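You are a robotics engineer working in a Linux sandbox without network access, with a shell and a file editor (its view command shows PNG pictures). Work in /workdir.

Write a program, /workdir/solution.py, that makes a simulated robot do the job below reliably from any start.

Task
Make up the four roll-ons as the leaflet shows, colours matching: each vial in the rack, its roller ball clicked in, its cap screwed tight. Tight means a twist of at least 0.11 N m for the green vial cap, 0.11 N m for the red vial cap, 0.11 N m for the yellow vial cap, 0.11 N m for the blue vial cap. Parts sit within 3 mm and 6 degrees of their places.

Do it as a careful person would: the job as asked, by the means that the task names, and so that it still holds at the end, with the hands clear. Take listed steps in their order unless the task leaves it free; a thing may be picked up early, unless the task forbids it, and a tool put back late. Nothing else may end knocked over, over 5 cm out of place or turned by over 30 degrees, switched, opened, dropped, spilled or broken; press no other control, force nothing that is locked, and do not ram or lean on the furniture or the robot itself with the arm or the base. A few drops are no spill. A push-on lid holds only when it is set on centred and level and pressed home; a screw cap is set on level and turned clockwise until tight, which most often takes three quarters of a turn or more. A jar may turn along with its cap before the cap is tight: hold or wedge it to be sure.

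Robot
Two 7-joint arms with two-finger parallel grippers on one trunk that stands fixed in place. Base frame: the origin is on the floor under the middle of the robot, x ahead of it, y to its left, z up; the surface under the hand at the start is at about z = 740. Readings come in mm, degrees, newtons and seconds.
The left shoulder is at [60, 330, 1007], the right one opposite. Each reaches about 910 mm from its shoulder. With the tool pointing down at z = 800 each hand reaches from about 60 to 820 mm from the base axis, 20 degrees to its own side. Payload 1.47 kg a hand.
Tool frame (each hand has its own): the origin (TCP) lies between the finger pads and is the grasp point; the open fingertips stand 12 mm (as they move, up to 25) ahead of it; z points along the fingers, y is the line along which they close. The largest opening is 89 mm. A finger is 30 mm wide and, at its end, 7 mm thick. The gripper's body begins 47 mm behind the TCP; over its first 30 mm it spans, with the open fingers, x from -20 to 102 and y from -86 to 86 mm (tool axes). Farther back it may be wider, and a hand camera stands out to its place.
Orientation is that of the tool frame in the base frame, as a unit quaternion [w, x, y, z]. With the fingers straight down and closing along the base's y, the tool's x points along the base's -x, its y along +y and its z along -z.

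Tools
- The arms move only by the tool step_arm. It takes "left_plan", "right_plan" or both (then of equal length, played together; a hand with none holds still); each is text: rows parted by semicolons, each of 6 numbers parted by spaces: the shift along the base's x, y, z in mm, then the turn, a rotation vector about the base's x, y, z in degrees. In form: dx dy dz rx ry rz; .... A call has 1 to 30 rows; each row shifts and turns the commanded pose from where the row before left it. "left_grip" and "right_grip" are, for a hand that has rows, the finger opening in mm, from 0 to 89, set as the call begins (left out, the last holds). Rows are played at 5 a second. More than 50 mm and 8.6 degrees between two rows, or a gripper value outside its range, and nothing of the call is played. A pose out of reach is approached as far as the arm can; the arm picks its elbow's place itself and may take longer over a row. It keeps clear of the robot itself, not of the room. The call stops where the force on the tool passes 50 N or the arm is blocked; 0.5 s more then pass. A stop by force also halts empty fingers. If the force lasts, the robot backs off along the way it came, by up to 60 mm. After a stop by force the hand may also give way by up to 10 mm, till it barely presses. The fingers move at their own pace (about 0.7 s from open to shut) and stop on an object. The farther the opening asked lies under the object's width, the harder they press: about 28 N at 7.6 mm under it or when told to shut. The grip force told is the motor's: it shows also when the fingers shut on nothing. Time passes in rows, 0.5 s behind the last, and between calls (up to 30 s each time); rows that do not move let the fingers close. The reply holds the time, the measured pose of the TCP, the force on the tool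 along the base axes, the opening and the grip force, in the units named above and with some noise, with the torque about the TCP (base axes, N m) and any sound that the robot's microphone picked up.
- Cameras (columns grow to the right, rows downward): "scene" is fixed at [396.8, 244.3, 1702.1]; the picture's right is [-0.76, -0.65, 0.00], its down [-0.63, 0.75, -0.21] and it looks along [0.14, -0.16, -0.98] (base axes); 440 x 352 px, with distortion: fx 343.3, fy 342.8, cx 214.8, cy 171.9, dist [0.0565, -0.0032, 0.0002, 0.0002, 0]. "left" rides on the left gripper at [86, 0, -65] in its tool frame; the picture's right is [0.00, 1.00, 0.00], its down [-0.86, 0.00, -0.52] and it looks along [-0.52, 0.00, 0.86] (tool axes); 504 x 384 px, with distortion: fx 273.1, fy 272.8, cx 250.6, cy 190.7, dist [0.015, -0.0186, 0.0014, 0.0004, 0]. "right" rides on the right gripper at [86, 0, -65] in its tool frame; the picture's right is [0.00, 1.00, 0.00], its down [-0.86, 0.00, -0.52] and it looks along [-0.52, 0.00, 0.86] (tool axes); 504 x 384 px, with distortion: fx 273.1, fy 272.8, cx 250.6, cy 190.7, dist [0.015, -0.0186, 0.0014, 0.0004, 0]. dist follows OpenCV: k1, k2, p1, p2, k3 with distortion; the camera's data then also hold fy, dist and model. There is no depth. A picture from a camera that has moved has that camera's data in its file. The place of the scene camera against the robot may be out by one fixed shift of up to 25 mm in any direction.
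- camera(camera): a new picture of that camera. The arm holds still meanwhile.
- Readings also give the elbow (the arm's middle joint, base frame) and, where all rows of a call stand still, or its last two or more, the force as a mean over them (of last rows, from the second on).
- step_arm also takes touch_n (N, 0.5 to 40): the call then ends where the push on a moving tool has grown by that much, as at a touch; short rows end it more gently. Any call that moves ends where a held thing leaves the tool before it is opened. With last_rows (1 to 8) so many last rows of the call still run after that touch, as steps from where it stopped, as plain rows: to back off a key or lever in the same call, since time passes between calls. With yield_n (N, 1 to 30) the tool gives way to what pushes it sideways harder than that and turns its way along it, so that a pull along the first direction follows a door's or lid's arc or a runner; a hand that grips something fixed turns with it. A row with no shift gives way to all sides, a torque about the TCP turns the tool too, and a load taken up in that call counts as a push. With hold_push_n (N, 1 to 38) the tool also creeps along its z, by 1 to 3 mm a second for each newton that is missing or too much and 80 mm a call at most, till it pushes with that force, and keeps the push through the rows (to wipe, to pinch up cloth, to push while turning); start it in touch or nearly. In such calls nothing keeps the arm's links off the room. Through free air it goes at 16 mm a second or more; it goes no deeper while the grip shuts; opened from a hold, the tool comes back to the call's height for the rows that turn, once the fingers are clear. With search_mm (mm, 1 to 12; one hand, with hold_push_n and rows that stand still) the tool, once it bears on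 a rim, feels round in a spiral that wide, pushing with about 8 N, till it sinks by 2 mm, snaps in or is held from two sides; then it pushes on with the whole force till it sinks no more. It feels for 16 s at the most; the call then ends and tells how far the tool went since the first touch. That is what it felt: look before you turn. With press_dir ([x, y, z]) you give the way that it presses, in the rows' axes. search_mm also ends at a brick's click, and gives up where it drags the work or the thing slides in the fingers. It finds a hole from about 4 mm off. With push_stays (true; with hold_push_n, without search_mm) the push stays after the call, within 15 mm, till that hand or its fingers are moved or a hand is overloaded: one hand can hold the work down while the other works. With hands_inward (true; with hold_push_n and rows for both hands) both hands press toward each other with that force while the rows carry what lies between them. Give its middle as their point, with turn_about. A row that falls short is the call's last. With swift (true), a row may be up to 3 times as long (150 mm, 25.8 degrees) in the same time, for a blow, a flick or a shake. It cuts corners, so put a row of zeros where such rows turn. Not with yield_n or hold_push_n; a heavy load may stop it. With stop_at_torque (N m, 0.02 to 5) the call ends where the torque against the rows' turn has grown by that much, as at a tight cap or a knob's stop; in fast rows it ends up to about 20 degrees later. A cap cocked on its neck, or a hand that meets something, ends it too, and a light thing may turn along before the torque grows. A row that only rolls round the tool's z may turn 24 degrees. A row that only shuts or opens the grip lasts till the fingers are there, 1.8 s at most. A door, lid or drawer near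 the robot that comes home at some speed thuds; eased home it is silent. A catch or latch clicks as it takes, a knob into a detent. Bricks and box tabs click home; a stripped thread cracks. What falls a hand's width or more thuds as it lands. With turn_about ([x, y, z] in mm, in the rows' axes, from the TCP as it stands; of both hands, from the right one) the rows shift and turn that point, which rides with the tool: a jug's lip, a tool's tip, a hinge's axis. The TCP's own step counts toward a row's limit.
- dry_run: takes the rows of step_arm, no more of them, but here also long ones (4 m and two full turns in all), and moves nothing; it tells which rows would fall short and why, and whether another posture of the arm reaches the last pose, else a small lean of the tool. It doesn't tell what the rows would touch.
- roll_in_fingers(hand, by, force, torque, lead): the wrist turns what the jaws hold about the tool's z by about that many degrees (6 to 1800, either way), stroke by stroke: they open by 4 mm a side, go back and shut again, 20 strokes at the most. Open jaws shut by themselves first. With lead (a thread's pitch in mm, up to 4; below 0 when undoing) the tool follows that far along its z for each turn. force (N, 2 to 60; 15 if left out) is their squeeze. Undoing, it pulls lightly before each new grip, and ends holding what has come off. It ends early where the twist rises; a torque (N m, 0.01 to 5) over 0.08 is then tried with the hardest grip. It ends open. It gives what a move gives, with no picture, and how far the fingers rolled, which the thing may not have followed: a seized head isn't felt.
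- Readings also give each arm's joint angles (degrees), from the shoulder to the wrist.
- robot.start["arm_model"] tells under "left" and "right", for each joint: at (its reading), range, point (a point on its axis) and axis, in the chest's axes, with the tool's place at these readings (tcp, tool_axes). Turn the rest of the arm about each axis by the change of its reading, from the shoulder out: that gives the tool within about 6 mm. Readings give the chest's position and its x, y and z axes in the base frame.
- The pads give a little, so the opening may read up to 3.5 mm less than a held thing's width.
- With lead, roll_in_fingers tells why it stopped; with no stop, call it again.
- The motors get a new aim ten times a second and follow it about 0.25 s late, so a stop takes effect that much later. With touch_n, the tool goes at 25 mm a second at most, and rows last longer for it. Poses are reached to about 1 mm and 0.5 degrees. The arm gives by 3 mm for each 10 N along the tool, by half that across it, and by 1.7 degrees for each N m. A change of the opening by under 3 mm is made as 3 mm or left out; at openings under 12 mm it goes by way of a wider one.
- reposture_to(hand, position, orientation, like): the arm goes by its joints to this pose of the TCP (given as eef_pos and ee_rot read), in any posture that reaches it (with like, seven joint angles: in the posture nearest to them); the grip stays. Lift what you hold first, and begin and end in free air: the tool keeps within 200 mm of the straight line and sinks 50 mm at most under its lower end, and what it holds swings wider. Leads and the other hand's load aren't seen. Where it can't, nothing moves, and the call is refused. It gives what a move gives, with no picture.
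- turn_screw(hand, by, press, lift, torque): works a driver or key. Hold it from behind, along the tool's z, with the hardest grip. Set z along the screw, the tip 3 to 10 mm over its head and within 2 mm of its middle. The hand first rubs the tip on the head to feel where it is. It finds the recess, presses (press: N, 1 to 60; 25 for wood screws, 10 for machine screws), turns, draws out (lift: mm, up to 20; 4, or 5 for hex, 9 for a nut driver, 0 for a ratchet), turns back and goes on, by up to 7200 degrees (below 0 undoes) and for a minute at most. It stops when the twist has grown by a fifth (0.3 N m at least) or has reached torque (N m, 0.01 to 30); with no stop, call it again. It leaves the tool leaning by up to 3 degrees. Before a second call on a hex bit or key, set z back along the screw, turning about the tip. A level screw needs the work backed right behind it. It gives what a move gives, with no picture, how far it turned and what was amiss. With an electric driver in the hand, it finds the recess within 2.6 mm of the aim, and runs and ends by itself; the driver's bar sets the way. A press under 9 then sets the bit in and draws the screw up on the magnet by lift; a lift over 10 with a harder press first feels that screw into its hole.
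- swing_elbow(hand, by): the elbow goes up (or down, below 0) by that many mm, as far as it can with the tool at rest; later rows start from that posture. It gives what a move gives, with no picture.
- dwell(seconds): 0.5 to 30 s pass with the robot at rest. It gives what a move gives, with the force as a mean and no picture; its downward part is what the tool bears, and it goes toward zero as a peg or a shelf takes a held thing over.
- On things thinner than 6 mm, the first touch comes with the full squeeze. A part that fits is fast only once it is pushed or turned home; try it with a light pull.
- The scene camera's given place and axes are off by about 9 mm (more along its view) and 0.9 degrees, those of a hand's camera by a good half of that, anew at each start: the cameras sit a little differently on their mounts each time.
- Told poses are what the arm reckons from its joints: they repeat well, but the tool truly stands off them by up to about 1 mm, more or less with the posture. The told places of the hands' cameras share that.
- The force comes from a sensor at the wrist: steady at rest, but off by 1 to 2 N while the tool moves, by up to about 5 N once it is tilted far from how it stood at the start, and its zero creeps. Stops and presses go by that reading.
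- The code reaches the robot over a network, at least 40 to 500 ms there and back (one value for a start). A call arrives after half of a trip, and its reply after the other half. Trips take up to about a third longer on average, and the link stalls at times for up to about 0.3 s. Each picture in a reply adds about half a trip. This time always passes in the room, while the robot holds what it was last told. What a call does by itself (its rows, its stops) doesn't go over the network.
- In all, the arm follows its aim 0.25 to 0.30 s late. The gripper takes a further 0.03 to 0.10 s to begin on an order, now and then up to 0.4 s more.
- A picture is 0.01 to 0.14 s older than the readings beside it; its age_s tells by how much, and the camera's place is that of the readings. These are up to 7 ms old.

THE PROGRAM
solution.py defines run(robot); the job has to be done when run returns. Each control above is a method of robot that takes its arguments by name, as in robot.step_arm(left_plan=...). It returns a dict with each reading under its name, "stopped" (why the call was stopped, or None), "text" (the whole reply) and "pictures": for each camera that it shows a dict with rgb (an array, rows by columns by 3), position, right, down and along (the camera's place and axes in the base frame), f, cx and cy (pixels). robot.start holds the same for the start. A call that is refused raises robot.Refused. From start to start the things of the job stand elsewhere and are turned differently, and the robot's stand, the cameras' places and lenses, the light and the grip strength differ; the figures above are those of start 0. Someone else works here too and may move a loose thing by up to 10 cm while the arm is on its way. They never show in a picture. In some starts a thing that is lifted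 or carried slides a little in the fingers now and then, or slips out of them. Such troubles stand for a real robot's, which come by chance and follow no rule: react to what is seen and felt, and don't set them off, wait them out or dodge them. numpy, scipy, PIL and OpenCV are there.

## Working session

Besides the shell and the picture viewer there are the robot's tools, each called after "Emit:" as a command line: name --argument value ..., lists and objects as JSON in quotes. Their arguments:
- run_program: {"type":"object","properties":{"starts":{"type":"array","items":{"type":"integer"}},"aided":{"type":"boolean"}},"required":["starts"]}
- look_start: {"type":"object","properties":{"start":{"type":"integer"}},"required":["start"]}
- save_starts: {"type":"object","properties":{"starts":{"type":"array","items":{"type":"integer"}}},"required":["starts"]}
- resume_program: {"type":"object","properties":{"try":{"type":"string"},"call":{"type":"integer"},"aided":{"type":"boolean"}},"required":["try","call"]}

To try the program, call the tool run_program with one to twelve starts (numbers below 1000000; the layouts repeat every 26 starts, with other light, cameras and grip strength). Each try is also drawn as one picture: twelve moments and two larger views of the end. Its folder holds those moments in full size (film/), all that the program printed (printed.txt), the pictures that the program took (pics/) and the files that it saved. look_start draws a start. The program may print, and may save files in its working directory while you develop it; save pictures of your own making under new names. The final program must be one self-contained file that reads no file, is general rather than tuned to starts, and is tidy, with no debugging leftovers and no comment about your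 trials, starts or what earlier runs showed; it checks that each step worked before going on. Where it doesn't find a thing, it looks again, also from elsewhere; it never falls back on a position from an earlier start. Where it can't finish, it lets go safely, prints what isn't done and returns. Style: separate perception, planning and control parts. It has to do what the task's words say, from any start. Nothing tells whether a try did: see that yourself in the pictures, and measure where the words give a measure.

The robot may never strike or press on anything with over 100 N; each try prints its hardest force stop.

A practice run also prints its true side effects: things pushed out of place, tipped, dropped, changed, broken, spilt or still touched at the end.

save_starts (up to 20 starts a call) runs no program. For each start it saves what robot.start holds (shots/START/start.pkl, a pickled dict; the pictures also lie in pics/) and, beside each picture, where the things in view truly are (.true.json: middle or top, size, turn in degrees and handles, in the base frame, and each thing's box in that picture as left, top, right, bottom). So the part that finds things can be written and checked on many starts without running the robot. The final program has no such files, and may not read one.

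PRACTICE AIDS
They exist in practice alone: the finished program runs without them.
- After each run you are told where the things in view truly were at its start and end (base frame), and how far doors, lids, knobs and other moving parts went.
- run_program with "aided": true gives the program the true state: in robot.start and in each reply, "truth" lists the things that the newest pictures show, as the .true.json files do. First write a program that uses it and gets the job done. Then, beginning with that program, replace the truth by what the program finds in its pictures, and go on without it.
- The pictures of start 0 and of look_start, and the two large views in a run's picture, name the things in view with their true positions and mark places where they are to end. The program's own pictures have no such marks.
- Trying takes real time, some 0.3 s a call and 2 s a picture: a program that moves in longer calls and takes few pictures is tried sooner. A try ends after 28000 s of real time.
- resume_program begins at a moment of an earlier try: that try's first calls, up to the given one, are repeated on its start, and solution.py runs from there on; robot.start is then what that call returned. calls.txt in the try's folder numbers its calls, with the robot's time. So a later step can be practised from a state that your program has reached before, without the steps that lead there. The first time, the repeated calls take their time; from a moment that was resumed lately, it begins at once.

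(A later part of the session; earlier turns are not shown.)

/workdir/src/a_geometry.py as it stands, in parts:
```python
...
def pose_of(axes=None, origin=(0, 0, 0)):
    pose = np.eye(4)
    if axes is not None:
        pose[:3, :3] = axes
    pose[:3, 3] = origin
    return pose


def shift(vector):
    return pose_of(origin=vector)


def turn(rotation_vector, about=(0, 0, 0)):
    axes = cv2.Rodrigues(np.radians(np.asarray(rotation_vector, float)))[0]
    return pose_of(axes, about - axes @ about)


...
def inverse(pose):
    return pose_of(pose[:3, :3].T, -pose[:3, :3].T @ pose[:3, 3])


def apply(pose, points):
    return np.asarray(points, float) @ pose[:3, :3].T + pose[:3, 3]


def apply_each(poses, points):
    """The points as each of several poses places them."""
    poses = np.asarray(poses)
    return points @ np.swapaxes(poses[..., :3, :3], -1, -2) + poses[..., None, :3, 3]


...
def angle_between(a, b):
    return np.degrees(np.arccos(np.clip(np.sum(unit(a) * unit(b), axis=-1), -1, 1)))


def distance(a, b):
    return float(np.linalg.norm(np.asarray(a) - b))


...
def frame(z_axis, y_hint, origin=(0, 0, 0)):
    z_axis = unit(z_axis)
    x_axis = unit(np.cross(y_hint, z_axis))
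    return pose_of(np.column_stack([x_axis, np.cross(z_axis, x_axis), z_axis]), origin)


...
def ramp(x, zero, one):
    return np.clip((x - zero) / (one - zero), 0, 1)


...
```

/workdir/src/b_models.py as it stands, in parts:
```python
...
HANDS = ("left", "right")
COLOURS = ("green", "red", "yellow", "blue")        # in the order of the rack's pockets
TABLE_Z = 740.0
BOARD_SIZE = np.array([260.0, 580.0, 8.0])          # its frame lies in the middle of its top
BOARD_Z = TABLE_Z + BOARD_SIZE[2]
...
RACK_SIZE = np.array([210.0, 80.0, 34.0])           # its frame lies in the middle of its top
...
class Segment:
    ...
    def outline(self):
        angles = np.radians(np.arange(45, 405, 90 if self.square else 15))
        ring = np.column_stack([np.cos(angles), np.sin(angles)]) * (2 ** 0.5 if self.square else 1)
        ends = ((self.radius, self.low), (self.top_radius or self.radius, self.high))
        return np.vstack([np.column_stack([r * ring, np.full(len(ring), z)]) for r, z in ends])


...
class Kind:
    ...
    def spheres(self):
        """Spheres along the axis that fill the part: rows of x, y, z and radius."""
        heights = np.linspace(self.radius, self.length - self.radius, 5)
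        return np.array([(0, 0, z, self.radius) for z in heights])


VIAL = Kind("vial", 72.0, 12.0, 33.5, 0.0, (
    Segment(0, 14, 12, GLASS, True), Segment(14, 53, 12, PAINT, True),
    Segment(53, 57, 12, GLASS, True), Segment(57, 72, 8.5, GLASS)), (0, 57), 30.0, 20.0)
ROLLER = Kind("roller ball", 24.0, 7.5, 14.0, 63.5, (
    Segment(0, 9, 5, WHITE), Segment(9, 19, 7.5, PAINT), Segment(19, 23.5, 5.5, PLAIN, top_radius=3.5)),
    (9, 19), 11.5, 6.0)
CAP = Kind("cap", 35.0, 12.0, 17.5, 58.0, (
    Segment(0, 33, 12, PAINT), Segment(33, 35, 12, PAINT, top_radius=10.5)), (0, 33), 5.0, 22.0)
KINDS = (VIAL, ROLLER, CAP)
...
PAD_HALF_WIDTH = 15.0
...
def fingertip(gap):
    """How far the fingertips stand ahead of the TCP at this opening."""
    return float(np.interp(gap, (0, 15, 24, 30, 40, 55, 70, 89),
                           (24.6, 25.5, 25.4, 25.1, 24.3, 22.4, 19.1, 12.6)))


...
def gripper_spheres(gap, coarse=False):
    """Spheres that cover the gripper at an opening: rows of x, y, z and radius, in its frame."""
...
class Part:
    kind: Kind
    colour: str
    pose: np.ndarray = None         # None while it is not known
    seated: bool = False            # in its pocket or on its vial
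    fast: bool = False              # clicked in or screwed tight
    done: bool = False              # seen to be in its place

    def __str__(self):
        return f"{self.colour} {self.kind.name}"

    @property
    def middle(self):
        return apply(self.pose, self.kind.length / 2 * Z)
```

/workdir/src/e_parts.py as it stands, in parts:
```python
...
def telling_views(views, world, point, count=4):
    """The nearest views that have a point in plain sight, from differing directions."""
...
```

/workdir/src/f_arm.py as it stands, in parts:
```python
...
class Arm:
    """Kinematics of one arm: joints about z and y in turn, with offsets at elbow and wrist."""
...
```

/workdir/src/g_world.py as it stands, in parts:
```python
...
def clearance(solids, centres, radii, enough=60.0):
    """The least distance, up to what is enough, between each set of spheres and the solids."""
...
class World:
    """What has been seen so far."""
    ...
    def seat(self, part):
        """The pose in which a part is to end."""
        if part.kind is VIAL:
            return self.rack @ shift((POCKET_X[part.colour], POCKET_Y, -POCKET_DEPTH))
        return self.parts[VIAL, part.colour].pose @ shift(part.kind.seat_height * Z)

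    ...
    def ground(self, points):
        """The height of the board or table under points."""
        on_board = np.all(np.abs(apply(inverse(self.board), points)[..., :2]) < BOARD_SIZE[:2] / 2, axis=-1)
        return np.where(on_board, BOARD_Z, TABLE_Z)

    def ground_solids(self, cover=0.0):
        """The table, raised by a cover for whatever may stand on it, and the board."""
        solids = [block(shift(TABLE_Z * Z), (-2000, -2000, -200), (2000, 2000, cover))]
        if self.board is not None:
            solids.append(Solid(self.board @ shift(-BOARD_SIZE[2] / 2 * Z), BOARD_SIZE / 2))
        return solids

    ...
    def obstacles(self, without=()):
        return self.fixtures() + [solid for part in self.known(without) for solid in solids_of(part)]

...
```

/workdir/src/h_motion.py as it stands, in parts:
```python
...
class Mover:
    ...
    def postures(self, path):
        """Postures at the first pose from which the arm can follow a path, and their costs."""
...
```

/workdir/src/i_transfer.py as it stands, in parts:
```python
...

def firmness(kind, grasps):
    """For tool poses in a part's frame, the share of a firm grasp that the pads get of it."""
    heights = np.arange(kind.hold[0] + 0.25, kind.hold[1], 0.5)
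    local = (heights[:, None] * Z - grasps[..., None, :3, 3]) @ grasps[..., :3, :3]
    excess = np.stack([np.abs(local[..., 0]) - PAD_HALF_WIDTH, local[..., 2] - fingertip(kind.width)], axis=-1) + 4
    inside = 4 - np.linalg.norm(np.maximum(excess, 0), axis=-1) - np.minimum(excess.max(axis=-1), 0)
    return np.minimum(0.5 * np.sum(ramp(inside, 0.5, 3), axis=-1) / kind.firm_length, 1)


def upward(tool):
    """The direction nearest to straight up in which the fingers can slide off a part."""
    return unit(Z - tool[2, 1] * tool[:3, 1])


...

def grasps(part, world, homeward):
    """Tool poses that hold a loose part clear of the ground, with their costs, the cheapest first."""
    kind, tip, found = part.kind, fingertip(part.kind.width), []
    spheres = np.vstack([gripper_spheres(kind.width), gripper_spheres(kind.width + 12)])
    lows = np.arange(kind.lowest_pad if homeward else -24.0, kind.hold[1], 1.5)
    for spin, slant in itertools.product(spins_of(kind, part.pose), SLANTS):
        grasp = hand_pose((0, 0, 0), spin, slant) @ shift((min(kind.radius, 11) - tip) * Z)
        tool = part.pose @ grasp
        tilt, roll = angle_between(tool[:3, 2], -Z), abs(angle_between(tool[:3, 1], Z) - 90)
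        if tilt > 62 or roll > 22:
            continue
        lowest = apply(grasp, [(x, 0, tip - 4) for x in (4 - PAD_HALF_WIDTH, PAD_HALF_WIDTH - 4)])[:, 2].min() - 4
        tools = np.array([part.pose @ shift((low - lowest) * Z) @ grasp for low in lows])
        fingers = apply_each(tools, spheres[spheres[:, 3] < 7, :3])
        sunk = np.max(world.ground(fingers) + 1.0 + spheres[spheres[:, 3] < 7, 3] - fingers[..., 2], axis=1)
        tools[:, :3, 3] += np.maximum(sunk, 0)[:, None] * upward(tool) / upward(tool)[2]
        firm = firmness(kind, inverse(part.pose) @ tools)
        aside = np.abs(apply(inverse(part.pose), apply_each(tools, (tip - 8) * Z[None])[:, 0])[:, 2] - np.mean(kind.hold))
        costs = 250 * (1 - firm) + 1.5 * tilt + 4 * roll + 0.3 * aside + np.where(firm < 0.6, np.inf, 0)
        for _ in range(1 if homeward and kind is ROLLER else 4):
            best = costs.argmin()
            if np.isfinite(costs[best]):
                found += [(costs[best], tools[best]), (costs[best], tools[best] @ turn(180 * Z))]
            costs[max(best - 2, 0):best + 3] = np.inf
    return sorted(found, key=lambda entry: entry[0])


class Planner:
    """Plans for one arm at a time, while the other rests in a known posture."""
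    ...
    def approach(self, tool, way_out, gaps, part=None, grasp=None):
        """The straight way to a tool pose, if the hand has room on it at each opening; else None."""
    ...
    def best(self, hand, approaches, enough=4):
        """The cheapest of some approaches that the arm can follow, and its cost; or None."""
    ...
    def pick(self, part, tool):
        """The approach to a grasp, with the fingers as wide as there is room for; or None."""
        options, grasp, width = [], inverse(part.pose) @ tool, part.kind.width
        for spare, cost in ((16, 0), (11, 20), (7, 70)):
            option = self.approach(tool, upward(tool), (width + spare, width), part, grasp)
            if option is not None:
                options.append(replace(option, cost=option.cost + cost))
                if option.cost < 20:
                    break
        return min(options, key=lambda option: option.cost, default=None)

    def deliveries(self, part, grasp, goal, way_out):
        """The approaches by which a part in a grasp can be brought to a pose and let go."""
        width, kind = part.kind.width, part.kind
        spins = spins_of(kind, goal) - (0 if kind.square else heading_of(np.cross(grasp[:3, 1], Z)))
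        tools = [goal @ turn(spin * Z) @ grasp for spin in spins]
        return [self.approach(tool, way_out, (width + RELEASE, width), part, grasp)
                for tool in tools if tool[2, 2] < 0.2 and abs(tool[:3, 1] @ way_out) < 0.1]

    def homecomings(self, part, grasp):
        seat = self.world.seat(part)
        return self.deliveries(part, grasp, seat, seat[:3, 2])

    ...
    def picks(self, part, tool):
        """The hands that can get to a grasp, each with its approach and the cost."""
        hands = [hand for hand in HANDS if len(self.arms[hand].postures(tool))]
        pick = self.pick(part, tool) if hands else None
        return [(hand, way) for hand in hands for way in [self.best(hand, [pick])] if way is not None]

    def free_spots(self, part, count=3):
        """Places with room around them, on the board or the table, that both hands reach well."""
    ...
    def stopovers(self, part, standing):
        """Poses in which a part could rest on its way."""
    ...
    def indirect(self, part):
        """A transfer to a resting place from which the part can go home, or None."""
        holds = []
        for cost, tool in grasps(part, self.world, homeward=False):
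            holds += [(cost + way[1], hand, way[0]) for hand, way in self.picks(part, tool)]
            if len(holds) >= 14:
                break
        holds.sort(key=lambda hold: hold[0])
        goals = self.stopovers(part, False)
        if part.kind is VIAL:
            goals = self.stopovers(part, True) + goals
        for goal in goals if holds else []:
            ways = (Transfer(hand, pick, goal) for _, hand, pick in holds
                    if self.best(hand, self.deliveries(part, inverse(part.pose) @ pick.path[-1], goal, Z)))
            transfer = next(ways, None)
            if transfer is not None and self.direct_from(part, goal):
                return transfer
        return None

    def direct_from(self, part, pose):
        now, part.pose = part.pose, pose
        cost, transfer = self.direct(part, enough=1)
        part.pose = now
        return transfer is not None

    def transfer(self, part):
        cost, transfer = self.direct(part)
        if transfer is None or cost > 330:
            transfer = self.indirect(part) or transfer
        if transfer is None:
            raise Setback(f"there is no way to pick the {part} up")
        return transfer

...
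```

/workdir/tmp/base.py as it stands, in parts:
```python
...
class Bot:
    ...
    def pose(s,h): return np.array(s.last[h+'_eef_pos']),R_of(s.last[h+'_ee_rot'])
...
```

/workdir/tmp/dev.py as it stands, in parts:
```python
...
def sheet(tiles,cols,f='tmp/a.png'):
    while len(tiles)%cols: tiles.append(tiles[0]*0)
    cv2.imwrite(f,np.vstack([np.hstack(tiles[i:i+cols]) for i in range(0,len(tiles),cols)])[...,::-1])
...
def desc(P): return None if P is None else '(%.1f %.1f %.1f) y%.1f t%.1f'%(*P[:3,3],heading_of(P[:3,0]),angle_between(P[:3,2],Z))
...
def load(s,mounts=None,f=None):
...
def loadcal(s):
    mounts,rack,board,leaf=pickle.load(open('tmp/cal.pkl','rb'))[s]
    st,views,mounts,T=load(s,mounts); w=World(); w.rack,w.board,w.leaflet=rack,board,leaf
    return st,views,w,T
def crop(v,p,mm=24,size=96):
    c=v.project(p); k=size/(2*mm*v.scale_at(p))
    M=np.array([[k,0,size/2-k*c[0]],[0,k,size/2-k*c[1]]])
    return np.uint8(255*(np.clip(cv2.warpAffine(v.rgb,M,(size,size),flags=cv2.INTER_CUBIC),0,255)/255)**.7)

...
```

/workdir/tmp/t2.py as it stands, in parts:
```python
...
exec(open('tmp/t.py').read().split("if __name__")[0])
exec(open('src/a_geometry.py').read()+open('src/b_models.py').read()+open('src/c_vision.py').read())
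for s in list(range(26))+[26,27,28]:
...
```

```bash
cd /workdir && cat tmp/pl.py tmp/dev.py tmp/logwrap.py tmp/fake.py xb.sh two.sh build.sh
```

```text
exec(open('/workdir/tmp/dev.py').read())
PARK={"left": hand_pose((330, 340, 1070)), "right": hand_pose((330, -300, 1070))}
def setup(s):
    st,views,w,T=loaddet(s)
    for (kind,c),p in w.parts.items():
        vs=[v for v in views if v.mark==str(p)]; t=T[tname(kind,c)]
        if p.pose is None: p.pose=identify(vs,w,c,np.array(t['centre']),[kind]).pose
        if vs: p.pose=refine(gather(vs,w,kind,c,p.middle,[p]),p.pose,w)[0]
        elif kind is VIAL: p.pose=true_pose(kind,t)
    ch=pose_of(np.array(st['chest axes']).T,st['chest position']); arms={h:Arm(st['arm_model'][h],ch) for h in HANDS}
    rest={}
    for h in HANDS: q=arms[h].postures(PARK[h]); rest[h]=q[np.argmin(travel(np.array(st[h+'_joint angles']),q)+arms[h].strain(q))]
    return w,arms,rest
if not os.path.exists(f'tmp/worlds{sys.argv[1]}.pkl'):
    W={}
    for s in range(int(sys.argv[1]),26,2):
        w,arms,rest=setup(s); W[s]=(w.rack,w.board,w.leaflet,{str(p):p.pose for p in w.parts.values()},rest)
    pickle.dump(W,open(f'tmp/worlds{sys.argv[1]}.pkl','wb'))
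W=pickle.load(open(f'tmp/worlds{sys.argv[1]}.pkl','rb'))
for s in W:
    if len(sys.argv)>2 and str(s) not in sys.argv[2:]: continue
    w=World(); w.rack,w.board,w.leaflet,D,rest=W[s]
    for p in w.parts.values(): p.pose=D[str(p)]
    st=pickle.load(open(f'shots/{s}/start.pkl','rb')); ch=pose_of(np.array(st['chest axes']).T,st['chest position']); arms={h:Arm(st['arm_model'][h],ch) for h in HANDS}
    pl=Planner(w,arms,rest); t0=time.time(); line=[]
    for kind in KINDS:
        for c in COLOURS:
            p=w.parts[kind,c]; tag=kind.name[0].upper()+c[0]
            try:
                tr=pl.transfer(p); tool=tr.pick.path[-1]; g=inverse(p.pose)@tool
                d=f"{tag}:{tr.hand[0]}{angle_between(tool[:3,2],-Z):.0f}"+('*' if tr.stopover is not None else '')+('' if tr.pick.cost<25 else f'c{tr.pick.cost:.0f}')+('' if firmness(kind,g)>.9 else f'f{firmness(kind,g):.1f}')
            except Setback as e: d=f'{tag}:FAIL'
            p.pose=w.seat(p); p.seated=True
            if kind is CAP:
                try: pl.overhead(p,39.5,(36,24))
                except Setback: d+='!OVER'
            line.append(d)
    print(s,'%.0fs'%(time.time()-t0),*line,flush=True)
import sys,pickle,json,glob,time,os
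os.chdir('/workdir')
exec(''.join(open(f).read() for f in sorted(glob.glob('src/*.py'))))
np.set_printoptions(precision=1,suppress=True,linewidth=200)
def mkview(p,h,last,mounts):
    R=frame(p['along'],p['down'])[:3,:3]@CAMERA_MOUNT[:3,:3].T
    return View(p,h,pose_of(R,last[h+'_eef_pos']),last[h+'_finger_gap'],mounts)
def truth_of(s):
    t={}
    for c in ['scene','left','right']:
        for th in json.load(open(f'shots/{s}/pics/000_{c}.true.json'))['things']: t[th['name']]=th
    return t
def sheet(tiles,cols,f='tmp/a.png'):
    while len(tiles)%cols: tiles.append(tiles[0]*0)
    cv2.imwrite(f,np.vstack([np.hstack(tiles[i:i+cols]) for i in range(0,len(tiles),cols)])[...,::-1])
def overlay(e,pose,size=240):
    h,w=np.array(e.shape)//e.zoom
    S=size/max(h,w)
    im=cv2.resize(np.uint8(255*(e.view.rgb[e.low[1]:e.low[1]+h,e.low[0]:e.low[0]+w]/255)**.7),None,fx=S,fy=S,interpolation=cv2.INTER_CUBIC)[:size,:size]
    if pose is not None:
        c=cv2.resize(e.draw(pose).reshape(e.shape),im.shape[1::-1],interpolation=cv2.INTER_NEAREST)
        ed=(c!=np.roll(c,1,0))|(c!=np.roll(c,1,1)); im[ed]=im[ed]*.4+np.array([0,150,150])
    return cv2.copyMakeBorder(im,0,size-im.shape[0],0,size-im.shape[1],0)
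def desc(P): return None if P is None else '(%.1f %.1f %.1f) y%.1f t%.1f'%(*P[:3,3],heading_of(P[:3,0]),angle_between(P[:3,2],Z))
OIL=dict(zip(COLOURS,['rosemary','hibiscus','argan','mint']))
def tname(kind,col): return {VIAL:OIL[col]+' oil vial',ROLLER:col+' roller ball',CAP:col+' vial cap'}[kind]
def load(s,mounts=None,f=None):
    st,log=pickle.load(open(f or f'data/{s}.pkl','rb'))
    mounts=mounts or {h:CAMERA_MOUNT for h in HANDS}
    views=[mkview(st['pictures'][h],h,st,mounts) for h in HANDS]; last=st; mark=None
    for v in views: v.mark='start'
    T={t['name']:t for t in st.get('truth',[])}
    for n,k,r in log:
        if n=='mark': mark=k['part']
        elif n=='camera':
            h=k['camera']; v=mkview(r['pictures'][h],h,last,mounts); v.mark=mark; v.truth=r.get('truth'); views.append(v)
            T.update({t['name']:t for t in r.get('truth',[])})
        elif 'refused' not in r: last=r
    return st,views,mounts,T
def draw_borders(v,things,S=1.0,crop=None):
    im=cv2.resize(np.uint8(255*(v.rgb/255)**.7),None,fx=S,fy=S,interpolation=cv2.INTER_CUBIC)
    for pose,borders in things:
        for b in borders:
            for p in (v.project(apply(pose,b.points))+.5)*S-.5: cv2.circle(im,np.int32(p*16),12,(0,255,255),-1,cv2.LINE_AA,4)
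    return im
def loadcal(s):
    mounts,rack,board,leaf=pickle.load(open('tmp/cal.pkl','rb'))[s]
    st,views,mounts,T=load(s,mounts); w=World(); w.rack,w.board,w.leaflet=rack,board,leaf
    return st,views,w,T
def crop(v,p,mm=24,size=96):
    c=v.project(p); k=size/(2*mm*v.scale_at(p))
    M=np.array([[k,0,size/2-k*c[0]],[0,k,size/2-k*c[1]]])
    return np.uint8(255*(np.clip(cv2.warpAffine(v.rgb,M,(size,size),flags=cv2.INTER_CUBIC),0,255)/255)**.7)

def true_pose(kind,t):
    assert t['tilt']<3
    return shift(np.array(t['centre'])-kind.length/2*Z)@turn(t['yaw']*Z)
def layer_im(e,size=120):
    L=e.layers.reshape(4,*e.shape); im=np.stack([L[PAINT]>0,(L[GLASS]>0)|(L[WHITE]>0),L[PAINT]==0],-1)*np.uint8(200)
    S=size/max(e.shape); im=cv2.resize(im,None,fx=S,fy=S,interpolation=cv2.INTER_AREA)[:size,:size]
    return cv2.copyMakeBorder(im,0,size-im.shape[0],0,size-im.shape[1],0)
def aligned(v,kind,pose,size=48):
    a,b=v.project(apply(pose,[(0,0,0),(0,0,kind.length)])); c=(a+b)/2; u=unit(b-a); k=size/(1.35*kind.length*v.scale_at(pose[:3,3]))
    R=k*np.array([[-u[1],u[0]],[-u[0],-u[1]]]); M=np.c_[R,size/2-R@c]
    im=np.clip(cv2.warpAffine(v.rgb,M,(size,size),flags=cv2.INTER_CUBIC),0,255); return np.uint8(255*(im/255)**.65)
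def loaddet(s):
    st,views,w,T=loadcal(s); D=pickle.load(open(f'tmp/det{s%2}.pkl','rb'))[s]
    for p in w.parts.values(): p.pose=D[str(p)]
    return st,views,w,T


import pickle, time
class Logged:
    def __init__(s, robot):
        s._r, s.start, s.Refused, s.log, s.t0 = robot, robot.start, robot.Refused, [], time.time()
    def __getattr__(s, name):
        def call(**k):
            t = time.time()
            try:
                r = getattr(s._r, name)(**k)
            except s.Refused as e:
                s.log.append((name, k, {'refused': str(e)})); print('   REFUSED', name, e); raise
            r['real'] = time.time() - t; r['wall'] = time.time()
            s.log.append((name, k, r)); return r
        return call
    def save(s):
        pickle.dump((s.start, s.log), open('log.pkl', 'wb'))
        print('real %.0f s, of it in calls %.0f' % (time.time() - s.t0, sum(r.get('real', 0) for n, k, r in s.log)))
# kinematic stand-in for offline planning checks
class Fake:
    class Refused(Exception): pass
    def __init__(s,st):
        s.start=st; s.st=dict(st); ch=pose_of(np.array(st['chest axes']).T,st['chest position']); s.arms={h:Arm(st['arm_model'][h],ch) for h in HANDS}; s.n=0; s.deg=0
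    def put(s,h,q):
        P=s.arms[h].forward(q)[0]; s.st=dict(s.st); s.st[h+'_joint angles']=list(q); s.st[h+'_eef_pos']=list(P[:3,3]); s.st[h+'_ee_rot']=list(np.roll(Rotation.from_matrix(P[:3,:3]).as_quat(),1)); s.st['text']=''; return s.st
    def reposture_to(s,hand,position,orientation,like):
        s.n+=1; s.deg+=np.abs(np.array(like)-s.st[hand+'_joint angles']).max(); return s.put(hand,np.array(like))
    def camera(s,camera):
        p=dict(s.start['pictures'][camera]); C=s.arms[camera].forward(np.array(s.st[camera+'_joint angles']))[0]@CAMERA_MOUNT
        p['along'],p['down']=C[:3,2],C[:3,1]; return {'pictures':{camera:p}}
cd /workdir; cat src/*.py tmp/logwrap.py tmp/x.py > solution.py
export OMP_NUM_THREADS=1 OPENBLAS_NUM_THREADS=1; cd /workdir; python3 $1 0 > tmp/o0 2>&1 & python3 $1 1 > tmp/o1 2>&1; wait; cat tmp/o0 tmp/o1
#!/bin/bash
# build.sh [extra files...]: concatenates src into solution.py
cd /workdir; cat src/*.py "$@" > solution.py; python3 -m py_compile solution.py
```

```bash
cd /workdir && cat tmp/x.py; cat > tmp/lay.py <<'EOF'
exec(open('/workdir/tmp/dev.py').read())
def world_of(s):
    W=pickle.load(open(f'tmp/worlds{s%2}.pkl','rb'))
    w=World(); w.rack,w.board,w.leaflet,D,rest=W[s]
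    for p in w.parts.values(): p.pose=D[str(p)]
    st=pickle.load(open(f'shots/{s}/start.pkl','rb')); ch=pose_of(np.array(st['chest axes']).T,st['chest position']); arms={h:Arm(st['arm_model'][h],ch) for h in HANDS}
    return w,Planner(w,arms,rest)
def advance(w,kind,colour):
    for k in KINDS:
        for c in COLOURS:
            p=w.parts[k,c]
            if (k,c)==(kind,colour): return p
            p.pose=w.seat(p); p.seated=True
EOF
cat > tmp/t.py <<'EOF'
exec(open('/workdir/tmp/lay.py').read())
tiles=[]
for s,k,c in [(1,ROLLER,'green'),(4,ROLLER,'green'),(8,ROLLER,'green'),(11,ROLLER,'green'),(18,ROLLER,'blue'),(25,ROLLER,'blue'),(22,ROLLER,'yellow'),(6,VIAL,'blue'),(15,CAP,'green')]:
    w,pl=world_of(s); p=advance(w,k,c)
    G=grasps(p,w,False); reach=[sum(len(pl.arms[h].postures(t))>0 for _,t in G) for h in HANDS]
    room=[pl.pick(p,t) is not None for _,t in G]
    both=[len(pl.picks(p,t)) for _,t in G]
    print(s,p,'mid',p.middle,'board',apply(inverse(w.board),p.middle),'axis',p.pose[:3,2].round(2),'grasps',len(G),'reach',reach,'room',sum(room),'both',sum(both), 'near',['%.1f'%clearance([o],apply(p.pose,k.spheres[:,:3]),k.radius) for o in w.obstacles([p]) if clearance([o],apply(p.pose,k.spheres[:,:3]),k.radius)<25])
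    st,views,w2,T=loadcal(s); vs=[v for v in views if v.mark==str(p)] or telling_views(views,w2,p.middle)
    tiles.append(crop(vs[0],p.middle,70,300))
sheet(tiles,3)
EOF
python3 tmp/t.py
```

```text
def run(robot):
    robot=Logged(robot)
    try:
        job=Job(robot); job.survey(); w=job.world
        T={t['name']:t for r in [robot.start]+[r for n,k,r in robot.log] for t in r.get('truth',[])}
        oil=dict(zip(COLOURS,['rosemary','hibiscus','argan','mint']))
        for (kind,col),p in w.parts.items():
            n={VIAL:oil[col]+' oil vial',ROLLER:col+' roller ball',CAP:col+' vial cap'}[kind]
            if n in T: p.pose=shift(np.array(T[n]['centre'])-kind.length/2*Z); p.tilt=T[n]['tilt']
            else: print('unseen',n)
        w.surveyed=True; w.leaflet=find_leaflet(job.views[:2],w.board)
        for p in sorted([p for p in w.known() if p.tilt>5 or p.kind is not VIAL or p.colour=='blue'],key=lambda p:p.middle[1]):
            robot.log.append(('mark',{'part':str(p)},{}))
            job.look_around('left' if p.middle[1]>0 else 'right',p.middle,190,2,50)
    finally: robot.save()
1 green roller ball mid [729.1 -14.3 755.5] board [111.3  26.1   7.5] axis [ 0.1 -1.   0. ] grasps 164 reach [54, 64] room 0 both 0 near ['8.8']
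4 green roller ball mid [700.7 109.8 755.5] board [82.1 99.2  7.5] axis [-1.  0.  0.] grasps 164 reach [114, 45] room 0 both 0 near ['6.7', '24.8']
8 green roller ball mid [766.3 -72.9 747.5] board [ 147.7 -134.1   -0.5] axis [-0. -1.  0.] grasps 136 reach [4, 50] room 0 both 0 near ['5.7']
11 green roller ball mid [710.8 -59.1 755.5] board [95.1 -9.   7.5] axis [-0.3  1.   0. ] grasps 164 reach [54, 98] room 0 both 0 near ['-1.1', '13.5']
18 blue roller ball mid [765.5 -37.6 755.5] board [102.  -60.8   7.5] axis [ 0.5 -0.9  0. ] grasps 164 reach [28, 22] room 0 both 0 near ['4.1', '17.6']
25 blue roller ball mid [ 819.8 -339.4  747.5] board [ 151.2 -200.6   -0.5] axis [ 0.5 -0.9  0. ] grasps 156 reach [0, 38] room 0 both 0 near ['2.1']
22 yellow roller ball mid [767.6 114.6 747.5] board [147.8 159.7  -0.5] axis [-0.1  1.   0. ] grasps 122 reach [56, 0] room 0 both 0 near ['4.6']
6 blue vial mid [768.7 -94.8 771.6] board [ 160.  -100.6   23.6] axis [0.7 0.  0.7] grasps 96 reach [32, 48] room 30 both 45 near ['-0.7']
15 green cap mid [ 764.2 -297.4  752. ] board [ 146.1 -207.3    4. ] axis [0. 1. 0.] grasps 88 reach [0, 24] room 0 both 0 near ['5.4']
```

View /workdir/tmp/a.png

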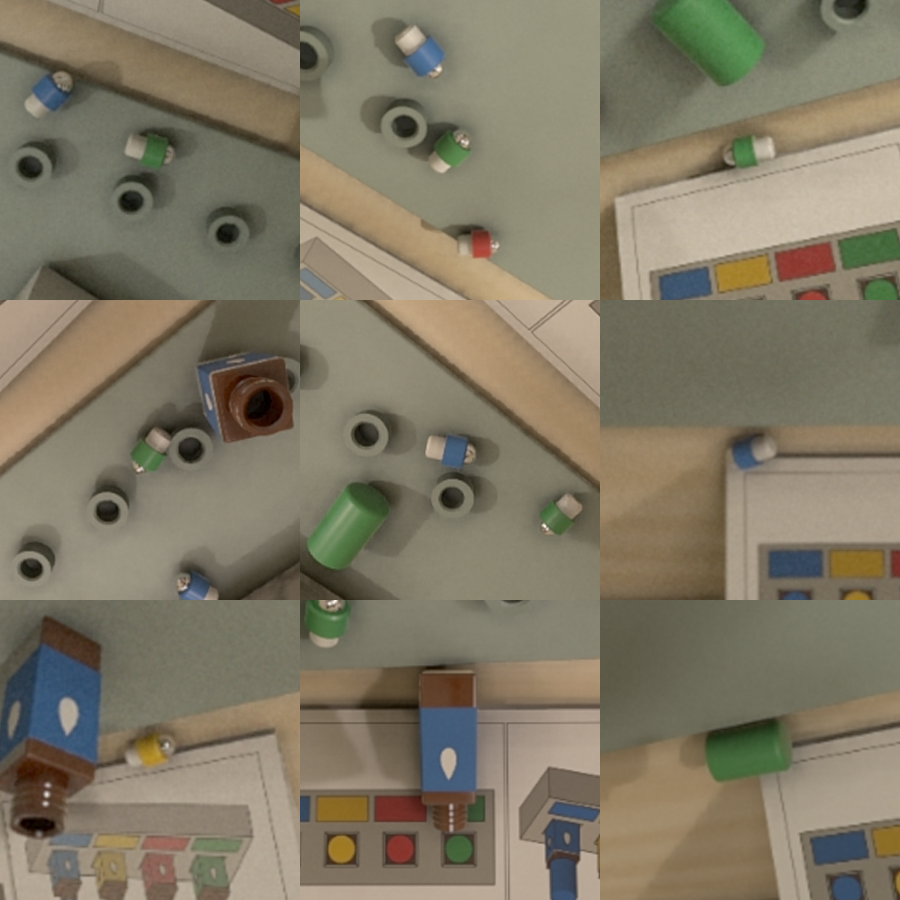

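```bash
cd /workdir && python3 - <<'EOF'
import re
p='src/i_transfer.py'; s=open(p).read()
s=s.replace('''def upward(tool):''','''def span(kind, grasp):
    """The opening at which the fingers meet a part, with the tool at this pose in its frame."""
    return kind.length if abs(grasp[2, 1]) > 0.7 else kind.width


def upward(tool):''')
s=s.replace('''def grasps(part, world, homeward):
    """Tool poses that hold a loose part clear of the ground, with their costs, the cheapest first."""''','''def side_grasps(part, world, homeward):
    """Tool poses that hold a loose part by its sides, clear of the ground, with their costs."""''')
s=s.replace("np.where(firm < 0.6, np.inf, 0)","np.where(firm < 0.3 + 0.3 * homeward, np.inf, 0)")
s=s.replace('''            costs[max(best - 2, 0):best + 3] = np.inf
    return sorted(found, key=lambda entry: entry[0])
''','''            costs[max(best - 1, 0):best + 2] = np.inf
    return found


def end_grasps(part):
    """Tool poses that hold a lying part by its two ends, with their costs."""
    axis, tip = part.pose[:3, 2], fingertip(part.kind.length)
    if abs(axis[2]) > 0.3:
        return []
    return [(60 + 1.5 * abs(tilt) + 3 * abs(aside) - 8 * depth, turn(tilt * axis, part.middle)
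             @ frame(upward(frame(Z, axis)) * -1, side * axis, part.middle) @ shift((aside, 0, depth - tip)))
            for tilt, aside, depth, side in itertools.product(range(-45, 46, 15), (-10, -6, 0, 6, 10), (4, 6), (1, -1))]


def grasps(part, world, homeward):
    """Tool poses for a loose part, with their costs, the cheapest first; what has failed comes late."""
    found = side_grasps(part, world, homeward) + ([] if homeward else end_grasps(part))
    return sorted(((cost + 120 * sum(distance(tool[:3, 3], other[:3, 3]) < 6 for other in part.failed), tool)
                   for cost, tool in found), key=lambda entry: entry[0])
''')
s=s.replace('''frame(upward(frame(Z, axis)) * -1, side * axis, part.middle)''','''frame(axis[2] * axis - Z, side * axis, part.middle)''')
s=s.replace('''        options, grasp, width = [], inverse(part.pose) @ tool, part.kind.width
        for spare, cost in ((16, 0), (11, 20), (7, 70)):
            option = self.approach(tool, upward(tool), (width + spare, width), part, grasp)''','''        options, grasp = [], inverse(part.pose) @ tool
        width = span(part.kind, grasp)
        for spare, cost in ((16, 0), (11, 20), (7, 70), (5, 140)):
            option = self.approach(tool, upward(tool), (width + spare, width), part, grasp)''')
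s=s.replace("width, kind = part.kind.width, part.kind\n","width, kind = span(part.kind, grasp), part.kind\n")
open(p,'w').write(s)
p='src/b_models.py'; s=open(p).read()
s=s.replace('''    done: bool = False              # seen to be in its place
''','''    done: bool = False              # seen to be in its place
    failed: tuple = ()              # tool poses at which it could not be grasped
''')
open(p,'w').write(s)
EOF
cat > tmp/t.py <<'EOF'
exec(open('/workdir/tmp/lay.py').read())
for s,k,c in [(1,ROLLER,'green'),(4,ROLLER,'green'),(8,ROLLER,'green'),(11,ROLLER,'green'),(18,ROLLER,'blue'),(25,ROLLER,'blue'),(22,ROLLER,'yellow'),(6,VIAL,'blue'),(15,CAP,'green')]:
    w,pl=world_of(s); p=advance(w,k,c); t0=time.time()
    try:
        tr=pl.transfer(p); tool=tr.pick.path[-1]; g=inverse(p.pose)@tool
        print(s,p,tr.hand,'tilt %.0f'%angle_between(tool[:3,2],-Z),'span',span(k,g),'open',tr.pick.opening,'cost %.0f'%tr.pick.cost,'firm %.1f'%firmness(k,g),apply(inverse(tool),p.middle),'%.0fs'%(time.time()-t0))
    except Setback: print(s,p,'FAIL')
w,pl=world_of(6); p=advance(w,VIAL,'blue'); print(desc(w.rack),w.seat(p)[:3,3])
for cost,tool in grasps(p,w,True):
    ps=pl.picks(p,tool); g=inverse(p.pose)@tool
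    if ps: print('%.0f'%cost,'slant %.0f'%angle_between(g[:3,2],-Z),'xz %.1f'%g[2,0],[(h,int(c),sum(a is not None for a in pl.homecomings(p,g)),pl.best(h,pl.homecomings(p,g)) is not None) for h,(a,c) in ps])
print(pl.free_spots(p))
EOF
python3 tmp/t.py
```

```text
1 green roller ball right tilt 15 span 24.0 open 40.0 cost 2 firm 1.0 [-6.   0.  19.4] 3s
4 green roller ball left tilt 0 span 24.0 open 40.0 cost 8 firm 1.0 [ 6.   0.  19.4] 2s
8 green roller ball left tilt 45 span 24.0 open 40.0 cost 76 firm 1.0 [-10.    0.   21.4] 2s
11 green roller ball left tilt 60 span 15.0 open 31.0 cost 105 firm 0.7 [-6.7  0.  26. ] 4s
18 blue roller ball right tilt 15 span 24.0 open 35.0 cost 42 firm 1.0 [-6.  -0.  21.4] 3s
25 blue roller ball FAIL
22 yellow roller ball FAIL
6 blue vial FAIL
15 green cap right tilt 30 span 35.0 open 51.0 cost 20 firm 1.0 [ 0.   0.  18.7] 2s
(519.5 3.8 781.5) y36.4 t1.2 [574.4  56.4 759.7]
92 slant 98 xz 1.0 [('left', 89, 0, False), ('right', 77, 0, False)]
93 slant 98 xz 1.0 [('left', 127, 0, False), ('right', 108, 0, False)]
104 slant 106 xz 1.0 [('left', 45, 0, False), ('right', 27, 0, False)]
105 slant 106 xz 1.0 [('left', 71, 0, False), ('right', 40, 0, False)]
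106 slant 106 xz 1.0 [('left', 93, 0, False), ('right', 64, 0, False)]
117 slant 106 xz 1.0 [('left', 125, 0, False), ('right', 95, 0, False)]
[array([395., 120., 740.]), array([350., 180., 740.]), array([350.,  60., 740.])]
```

```bash
cd /workdir && cat > tmp/t.py <<'EOF'
exec(open('/workdir/tmp/lay.py').read())
for s,k,c in [(25,ROLLER,'blue'),(22,ROLLER,'yellow')]:
    w,pl=world_of(s); p=advance(w,k,c)
    print(s,'leaflet foot in board',apply(inverse(w.board),w.leaflet[:3,3]),desc(w.board),desc(w.leaflet),'roller in leaflet',apply(inverse(w.leaflet),p.middle),(p.pose[:3,2]@w.leaflet[:3,:3]).round(2))
    out=[]
    for cost,tool in end_grasps(p):
        r=[]
        for gap in (29,):
            sp=gripper_spheres(gap); cs=apply(tool,sp[:,:3]); rad=sp[:,3]+3*(sp[:,3]>7)
            r=[float(clearance(w.obstacles([p]),cs,rad)),float(clearance(w.ground_solids(),cs,rad))]
        out.append((min(r[0]-.8,r[1]+.3),r,angle_between(tool[:3,2],-Z),apply(inverse(tool),p.middle),[len(pl.arms[h].postures(tool)) for h in HANDS]))
    for o in sorted(out,key=lambda o:-o[0])[:5]: print('  ',np.array(o[1]),'%.0f'%o[2],*o[3:])
w,pl=world_of(6); p=advance(w,VIAL,'blue')
holds=[]
for cost,tool in grasps(p,w,False):
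    holds+=[(cost+way[1],h,way[0]) for h,way in pl.picks(p,tool)]
print(len(holds))
for c,h,a in holds[:20]:
    g=inverse(p.pose)@a.path[-1]; print('%.0f'%c,h,'slant %.0f'%angle_between(g[:3,2],-Z),'xz %.1f'%g[2,0],apply(inverse(g),(0,0,0)),[sum(d is not None for d in pl.deliveries(p,g,goal,Z)) for goal in pl.stopovers(p,False)[:8]])
print([pl.direct_from(p,goal) for goal in pl.stopovers(p,True)[:3]+pl.stopovers(p,False)[:8]])
EOF
python3 tmp/t.py
```

```text
25 leaflet foot in board [159.9  -0.8  -8. ] (668.4 -139.0 748.0) y0.1 t0.0 (828.3 -139.6 740.0) y0.2 t0.0 roller in leaflet [  -9.1 -199.8    7.5] [ 0.5 -0.9  0. ]
   [-0.9 -4.2] 0 [-10.    0.   21.4] [0, 0]
   [-3.7 -4.2] 0 [-6.   0.  21.4] [0, 0]
   [-2.6 -5. ] 45 [ 0.   0.  21.4] [0, 59]
   [-4.  -0.8] 45 [-6.   0.  21.4] [0, 60]
   [-3.6 -6. ] 15 [-6.   0.  21.4] [0, 12]
22 leaflet foot in board [156.5   4.9  -8. ] (620.7 -46.0 748.0) y0.3 t0.0 (777.1 -40.2 740.0) y-0.2 t0.0 roller in leaflet [-10.1 154.8   7.5] [-0.1  1.   0. ]
   [0.5 2.1] 45 [-10.    0.   21.4] [92, 27]
   [ 1.8 -0.8] 45 [-6.   0.  21.4] [95, 31]
   [-0.1 -2.2] 45 [-6.   0.  19.4] [94, 31]
   [-1.4  0.6] 45 [-10.    0.   19.4] [90, 27]
   [ 0.7 -2.5] 30 [ 0.  -0.  21.4] [21, 0]
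47
153 right slant 60 xz -0.9 [26.4  0.  29.7] [0, 0, 0, 0, 0, 0, 0, 0]
116 right slant 60 xz -0.9 [23.8  0.  28.2] [0, 0, 0, 0, 0, 0, 0, 0]
90 right slant 60 xz -0.9 [21.2  0.  26.7] [0, 0, 0, 0, 0, 0, 0, 0]
111 right slant 74 xz 1.0 [-28.8   0.   22.7] [0, 0, 0, 0, 0, 0, 0, 0]
110 right slant 74 xz -1.0 [28.8 -0.  22.7] [0, 0, 0, 0, 0, 0, 0, 0]
90 right slant 74 xz 1.0 [-26.   -0.   21.8] [0, 0, 0, 0, 0, 0, 0, 0]
90 right slant 74 xz -1.0 [26.   0.  21.8] [0, 0, 0, 0, 0, 0, 0, 0]
142 right slant 74 xz 1.0 [-31.7  -0.   23.5] [0, 0, 0, 0, 0, 0, 0, 0]
142 right slant 74 xz -1.0 [31.7  0.  23.5] [0, 0, 0, 0, 0, 0, 0, 0]
82 right slant 74 xz 1.0 [-23.1  -0.   21. ] [0, 0, 0, 0, 0, 0, 0, 0]
79 right slant 74 xz -1.0 [23.1  0.  21. ] [0, 0, 0, 0, 0, 0, 0, 0]
127 left slant 82 xz 1.0 [-29.1  -0.   18.5] [0, 0, 0, 0, 0, 0, 0, 0]
98 right slant 82 xz 1.0 [-29.1  -0.   18.5] [0, 0, 0, 0, 0, 0, 0, 0]
127 left slant 82 xz -1.0 [29.1  0.  18.5] [0, 0, 0, 0, 0, 0, 0, 0]
98 right slant 82 xz -1.0 [29.1  0.  18.5] [0, 0, 0, 0, 0, 0, 0, 0]
118 left slant 82 xz 1.0 [-26.1  -0.   18.1] [0, 0, 0, 0, 0, 0, 0, 0]
102 right slant 82 xz 1.0 [-26.1  -0.   18.1] [0, 0, 0, 0, 0, 0, 0, 0]
118 left slant 82 xz -1.0 [26.1  0.  18.1] [0, 0, 0, 0, 0, 0, 0, 0]
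102 right slant 82 xz -1.0 [26.1  0.  18.1] [0, 0, 0, 0, 0, 0, 0, 0]
148 left slant 82 xz 1.0 [-32.1  -0.   18.9] [0, 0, 0, 0, 0, 0, 0, 0]
[True, True, True, True, True, True, True, True, True, False, True]
```

```bash
cd /workdir && python3 - <<'EOF'
p='src/i_transfer.py'; s=open(p).read()
a=s.index('def firmness'); b=s.index('def span')
s=s[:a]+'''def on_pads(points, tools, gap):
    """How far inside the outline of the pads some points lie, for each of several tool poses."""
    local = (points - tools[..., None, :3, 3]) @ tools[..., :3, :3]
    excess = np.stack([np.abs(local[..., 0]) - PAD_HALF_WIDTH, local[..., 2] - fingertip(gap)], axis=-1) + 4
    return 4 - np.linalg.norm(np.maximum(excess, 0), axis=-1) - np.minimum(excess.max(axis=-1), 0)


def firmness(kind, grasps):
    """For tool poses in a part's frame, the share of a firm grasp that the pads get of it."""
    inside = on_pads(np.arange(kind.hold[0] + 0.25, kind.hold[1], 0.5)[:, None] * Z, grasps, kind.width)
    return np.minimum(0.5 * np.sum(ramp(inside, 0.5, 3), axis=-1) / kind.firm_length, 1)


'''+s[b:]
a=s.index('def end_grasps'); b=s.index('def grasps')
s=s[:a]+'''def end_grasps(part, world):
    """Tool poses that hold a lying part by its two ends, with their costs."""
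    axis, length, found = part.pose[:3, 2], part.kind.length, []
    spheres = np.vstack([gripper_spheres(length), gripper_spheres(length + 7)])
    spheres = spheres[spheres[:, 3] < 7]
    offsets = [shift((aside, 0, depth - fingertip(length))) for aside in range(-11, 12) for depth in (3, 4, 5, 6)]
    for tilt, skew in itertools.product(range(-45, 46, 15), (0, -15, 15)) if abs(axis[2]) < 0.3 else ():
        closing = apply(turn(skew * Z), axis)
        tools = turn(tilt * closing, part.middle) @ frame(closing[2] * closing - Z, closing, part.middle) @ offsets
        inside = on_pads(apply(part.pose, np.outer((0, length - 5), Z)), tools, length).min(axis=1)
        centres = apply_each(tools, spheres[:, :3])
        room = np.minimum(clearance(world.obstacles([part]), centres, spheres[:, 3], 8.0) - 0.8,
                          4 * clearance(world.ground_solids(), centres, spheres[:, 3], 8.0))
        costs = 20 + 1.5 * abs(tilt) + 3 * abs(skew) + 100 * ramp(inside, 6, 2) ** 2 + 100 * ramp(room, 5, 0) ** 2
        best = np.argmin(np.where((inside > 2) & (room > 0), costs, np.inf))
        if inside[best] > 2 and room[best] > 0:
            found += [(costs[best], tools[best]), (costs[best], tools[best] @ turn(180 * Z))]
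    return found


'''+s[b:]
s=s.replace("end_grasps(part))","end_grasps(part, world))")
s=s.replace('''    def homecomings(self''','''    def set_downs(self, part, grasp, goal):
        """Deliveries to a resting place; where the fingers would meet the ground first, to just above it."""
        for height in (0.5, 3, 6):
            found = [replace(approach, cost=approach.cost + 10 * height)
                     for approach in self.deliveries(part, grasp, shift(height * Z) @ goal, Z) if approach]
            if found:
                break
        return found

    def homecomings(self''')
s=s.replace("self.deliveries(part, inverse(part.pose) @ pick.path[-1], goal, Z)))","self.set_downs(part, inverse(part.pose) @ pick.path[-1], goal)))")
open(p,'w').write(s)
p='src/g_world.py'; s=open(p).read()
s=s.replace('''        """The height of the board or table under points."""
        on_board = np.all(np.abs(apply(inverse(self.board), points)[..., :2]) < BOARD_SIZE[:2] / 2, axis=-1)
        return np.where(on_board, BOARD_Z, TABLE_Z)
''','''        """The height of the rack, board or table under points."""
        height = TABLE_Z
        for pose, size in ((self.board, BOARD_SIZE), (self.rack, RACK_SIZE)):
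            local = apply(inverse(pose), points)
            height = np.where(np.all(np.abs(local[..., :2]) < size[:2] / 2, axis=-1),
                              apply(pose, local * (1, 1, 0))[..., 2], height)
        return height
''')
open(p,'w').write(s)
EOF
cat > tmp/t.py <<'EOF'
exec(open('/workdir/tmp/lay.py').read())
for s,k,c in [(1,ROLLER,'green'),(4,ROLLER,'green'),(8,ROLLER,'green'),(11,ROLLER,'green'),(18,ROLLER,'blue'),(25,ROLLER,'blue'),(22,ROLLER,'yellow'),(6,VIAL,'blue'),(15,CAP,'green')]:
    w,pl=world_of(s); p=advance(w,k,c); t0=time.time()
    try:
        tr=pl.transfer(p); tool=tr.pick.path[-1]; g=inverse(p.pose)@tool
        print(s,p,tr.hand,'tilt %.0f'%angle_between(tool[:3,2],-Z),'span',span(k,g),'open',tr.pick.opening,'cost %.0f'%tr.pick.cost,'firm %.1f'%firmness(k,g),apply(inverse(tool),p.middle),'skew %.0f'%angle_between(g[:3,1],Z),'%.0fs'%(time.time()-t0))
    except Setback: print(s,p,'FAIL',len(end_grasps(p,w)))
EOF
python3 tmp/t.py
```

```text
1 green roller ball right tilt 15 span 24.0 open 40.0 cost 10 firm 1.0 [-10.    0.   20.4] skew 0 3s
4 green roller ball left tilt 0 span 24.0 open 40.0 cost 0 firm 1.0 [ 9.   0.  19.4] skew 0 2s
8 green roller ball left tilt 45 span 24.0 open 40.0 cost 54 firm 1.0 [-8.   0.  21.4] skew 0 2s
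11 green roller ball left tilt 60 span 15.0 open 31.0 cost 105 firm 0.7 [-6.7  0.  26. ] skew 90 4s
18 blue roller ball right tilt 15 span 24.0 open 35.0 cost 40 firm 1.0 [-10.   -0.   20.4] skew 0 3s
25 blue roller ball FAIL 4
22 yellow roller ball left tilt 45 span 24.0 open 40.0 cost 68 firm 1.0 [-7.   0.  22.4] skew 180 1s
6 blue vial right tilt 30 span 24.0 open 40.0 cost 21 firm 1.0 [-11.5  -0.   11.1] skew 90 4s
15 green cap right tilt 30 span 35.0 open 51.0 cost 21 firm 1.0 [-2.   0.  19.7] skew 180 2s
```

```bash
cd /workdir && cat > tmp/t.py <<'EOF'
exec(open('/workdir/tmp/lay.py').read())
w,pl=world_of(25); p=advance(w,ROLLER,'blue')
for c,tool in end_grasps(p,w):
    print('%.0f'%c,tool[:3,2].round(2),tool[:3,0].round(2),apply(inverse(tool),p.middle),[len(pl.arms[h].postures(tool)) for h in HANDS],pl.pick(p,tool) is not None,len(pl.picks(p,tool)))
st,views,w2,T=loadcal(25); print(T['blue roller ball'],p.middle,p.pose[:3,2].round(2))
vs=[v for v in views if v.mark==str(p)]
tiles=[]
for v in vs:
    tiles.append(crop(v,p.middle,45,400))
sheet(tiles,2)
EOF
python3 tmp/t.py
```

```text
236 [-0.5 -0.1 -0.9] [ 0.8  0.2 -0.5] [10.  -0.  19.4] [0, 0] False 0
236 [-0.5 -0.1 -0.9] [-0.8 -0.2  0.5] [-10.    0.   19.4] [0, 0] False 0
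194 [-0.2 -0.1 -1. ] [ 0.9  0.2 -0.3] [11.  -0.  22.4] [0, 0] False 0
194 [-0.2 -0.1 -1. ] [-0.9 -0.2  0.3] [-11.    0.   22.4] [0, 0] False 0
{'name': 'blue roller ball', 'centre': [818.0, -339.0, 747.0], 'size': [15.0, 15.0, 24.0], 'yaw': 30.0, 'tilt': 90, 'foot_top_z': [737.0, 758.0]} [ 819.8 -339.4  747.5] [ 0.5 -0.9  0. ]
```

View /workdir/tmp/a.png

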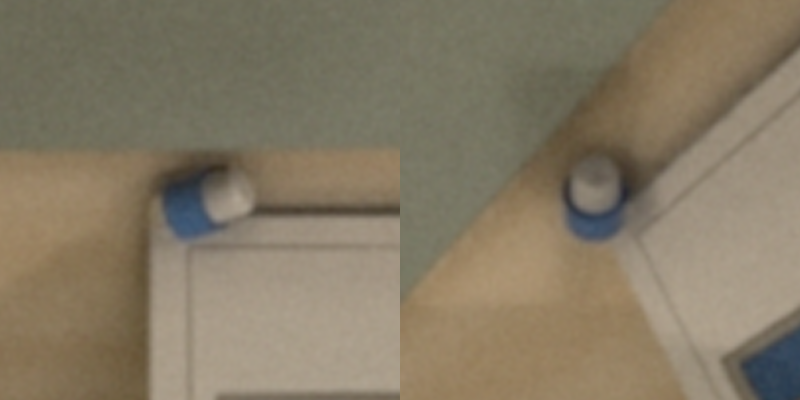

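```bash
cd /workdir && python3 - <<'EOF'
p='src/i_transfer.py'; s=open(p).read()
s=s.replace("    return kind.length if abs(grasp[2, 1]) > 0.7 else kind.width\n","    return round(np.ptp(np.vstack([segment.outline() for segment in kind.segments]) @ grasp[:3, 1]))\n")
s=s.replace("(0, -15, 15)) if abs","(0, -15, 15, -30, 30)) if abs")
s=s.replace("np.outer((0, length - 5), Z)","np.outer((6, length - 6), Z)")
open(p,'w').write(s)
EOF
cat > tmp/t.py <<'EOF'
exec(open('/workdir/tmp/lay.py').read())
for s,k,c in [(8,ROLLER,'green'),(11,ROLLER,'green'),(18,ROLLER,'blue'),(25,ROLLER,'blue'),(22,ROLLER,'yellow'),(12,ROLLER,'blue'),(7,ROLLER,'red'),(13,ROLLER,'yellow'),(15,ROLLER,'blue'),(1,CAP,'yellow'),(19,CAP,'green'),(19,CAP,'red'),(25,VIAL,'green')]:
    w,pl=world_of(s); p=advance(w,k,c); t0=time.time()
    try:
        tr=pl.transfer(p); tool=tr.pick.path[-1]; g=inverse(p.pose)@tool
        print(s,p,tr.hand,'*'*(tr.stopover is not None),'tilt %.0f'%angle_between(tool[:3,2],-Z),'span',span(k,g),'open',tr.pick.opening,'cost %.0f'%tr.pick.cost,'firm %.1f'%firmness(k,g),apply(inverse(tool),p.middle),'skew %.0f'%angle_between(g[:3,1],Z),'%.0fs'%(time.time()-t0))
    except Setback: print(s,p,'FAIL',len(end_grasps(p,w)))
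EOF
python3 tmp/t.py
```

```text
8 green roller ball left * tilt 45 span 24 open 40 cost 54 firm 1.0 [-8.   0.  21.4] skew 0 2s
11 green roller ball left * tilt 60 span 15 open 31 cost 105 firm 0.7 [-6.7  0.  26. ] skew 90 4s
18 blue roller ball right * tilt 15 span 24 open 35 cost 40 firm 1.0 [-10.   -0.   20.4] skew 0 3s
25 blue roller ball FAIL 8
22 yellow roller ball left * tilt 45 span 24 open 40 cost 68 firm 1.0 [-7.   0.  22.4] skew 180 1s
12 blue roller ball left  tilt 0 span 15 open 22 cost 202 firm 1.0 [-14.5   0.   19. ] skew 90 1s
7 red roller ball left * tilt 45 span 15 open 20 cost 194 firm 1.0 [-11.6   0.   18.6] skew 90 2s
13 yellow roller ball right * tilt 15 span 24 open 40 cost 37 firm 1.0 [10.   0.  20.4] skew 0 2s
15 blue roller ball left * tilt 30 span 15 open 31 cost 23 firm 1.0 [ 7.   0.  21.7] skew 90 1s
1 yellow cap left  tilt 16 span 24 open 31 cost 205 firm 0.8 [11.6  0.  21. ] skew 90 2s
19 green cap left * tilt 0 span 35 open 51 cost 0 firm 1.0 [-9.   0.  18.7] skew 180 8s
19 red cap right  tilt 0 span 24 open 31 cost 149 firm 1.0 [-2.5  0.  14.4] skew 90 1s
25 green vial left * tilt 60 span 24 open 29 cost 266 firm 1.0 [ 1.9 -0.  31.8] skew 90 1s
```

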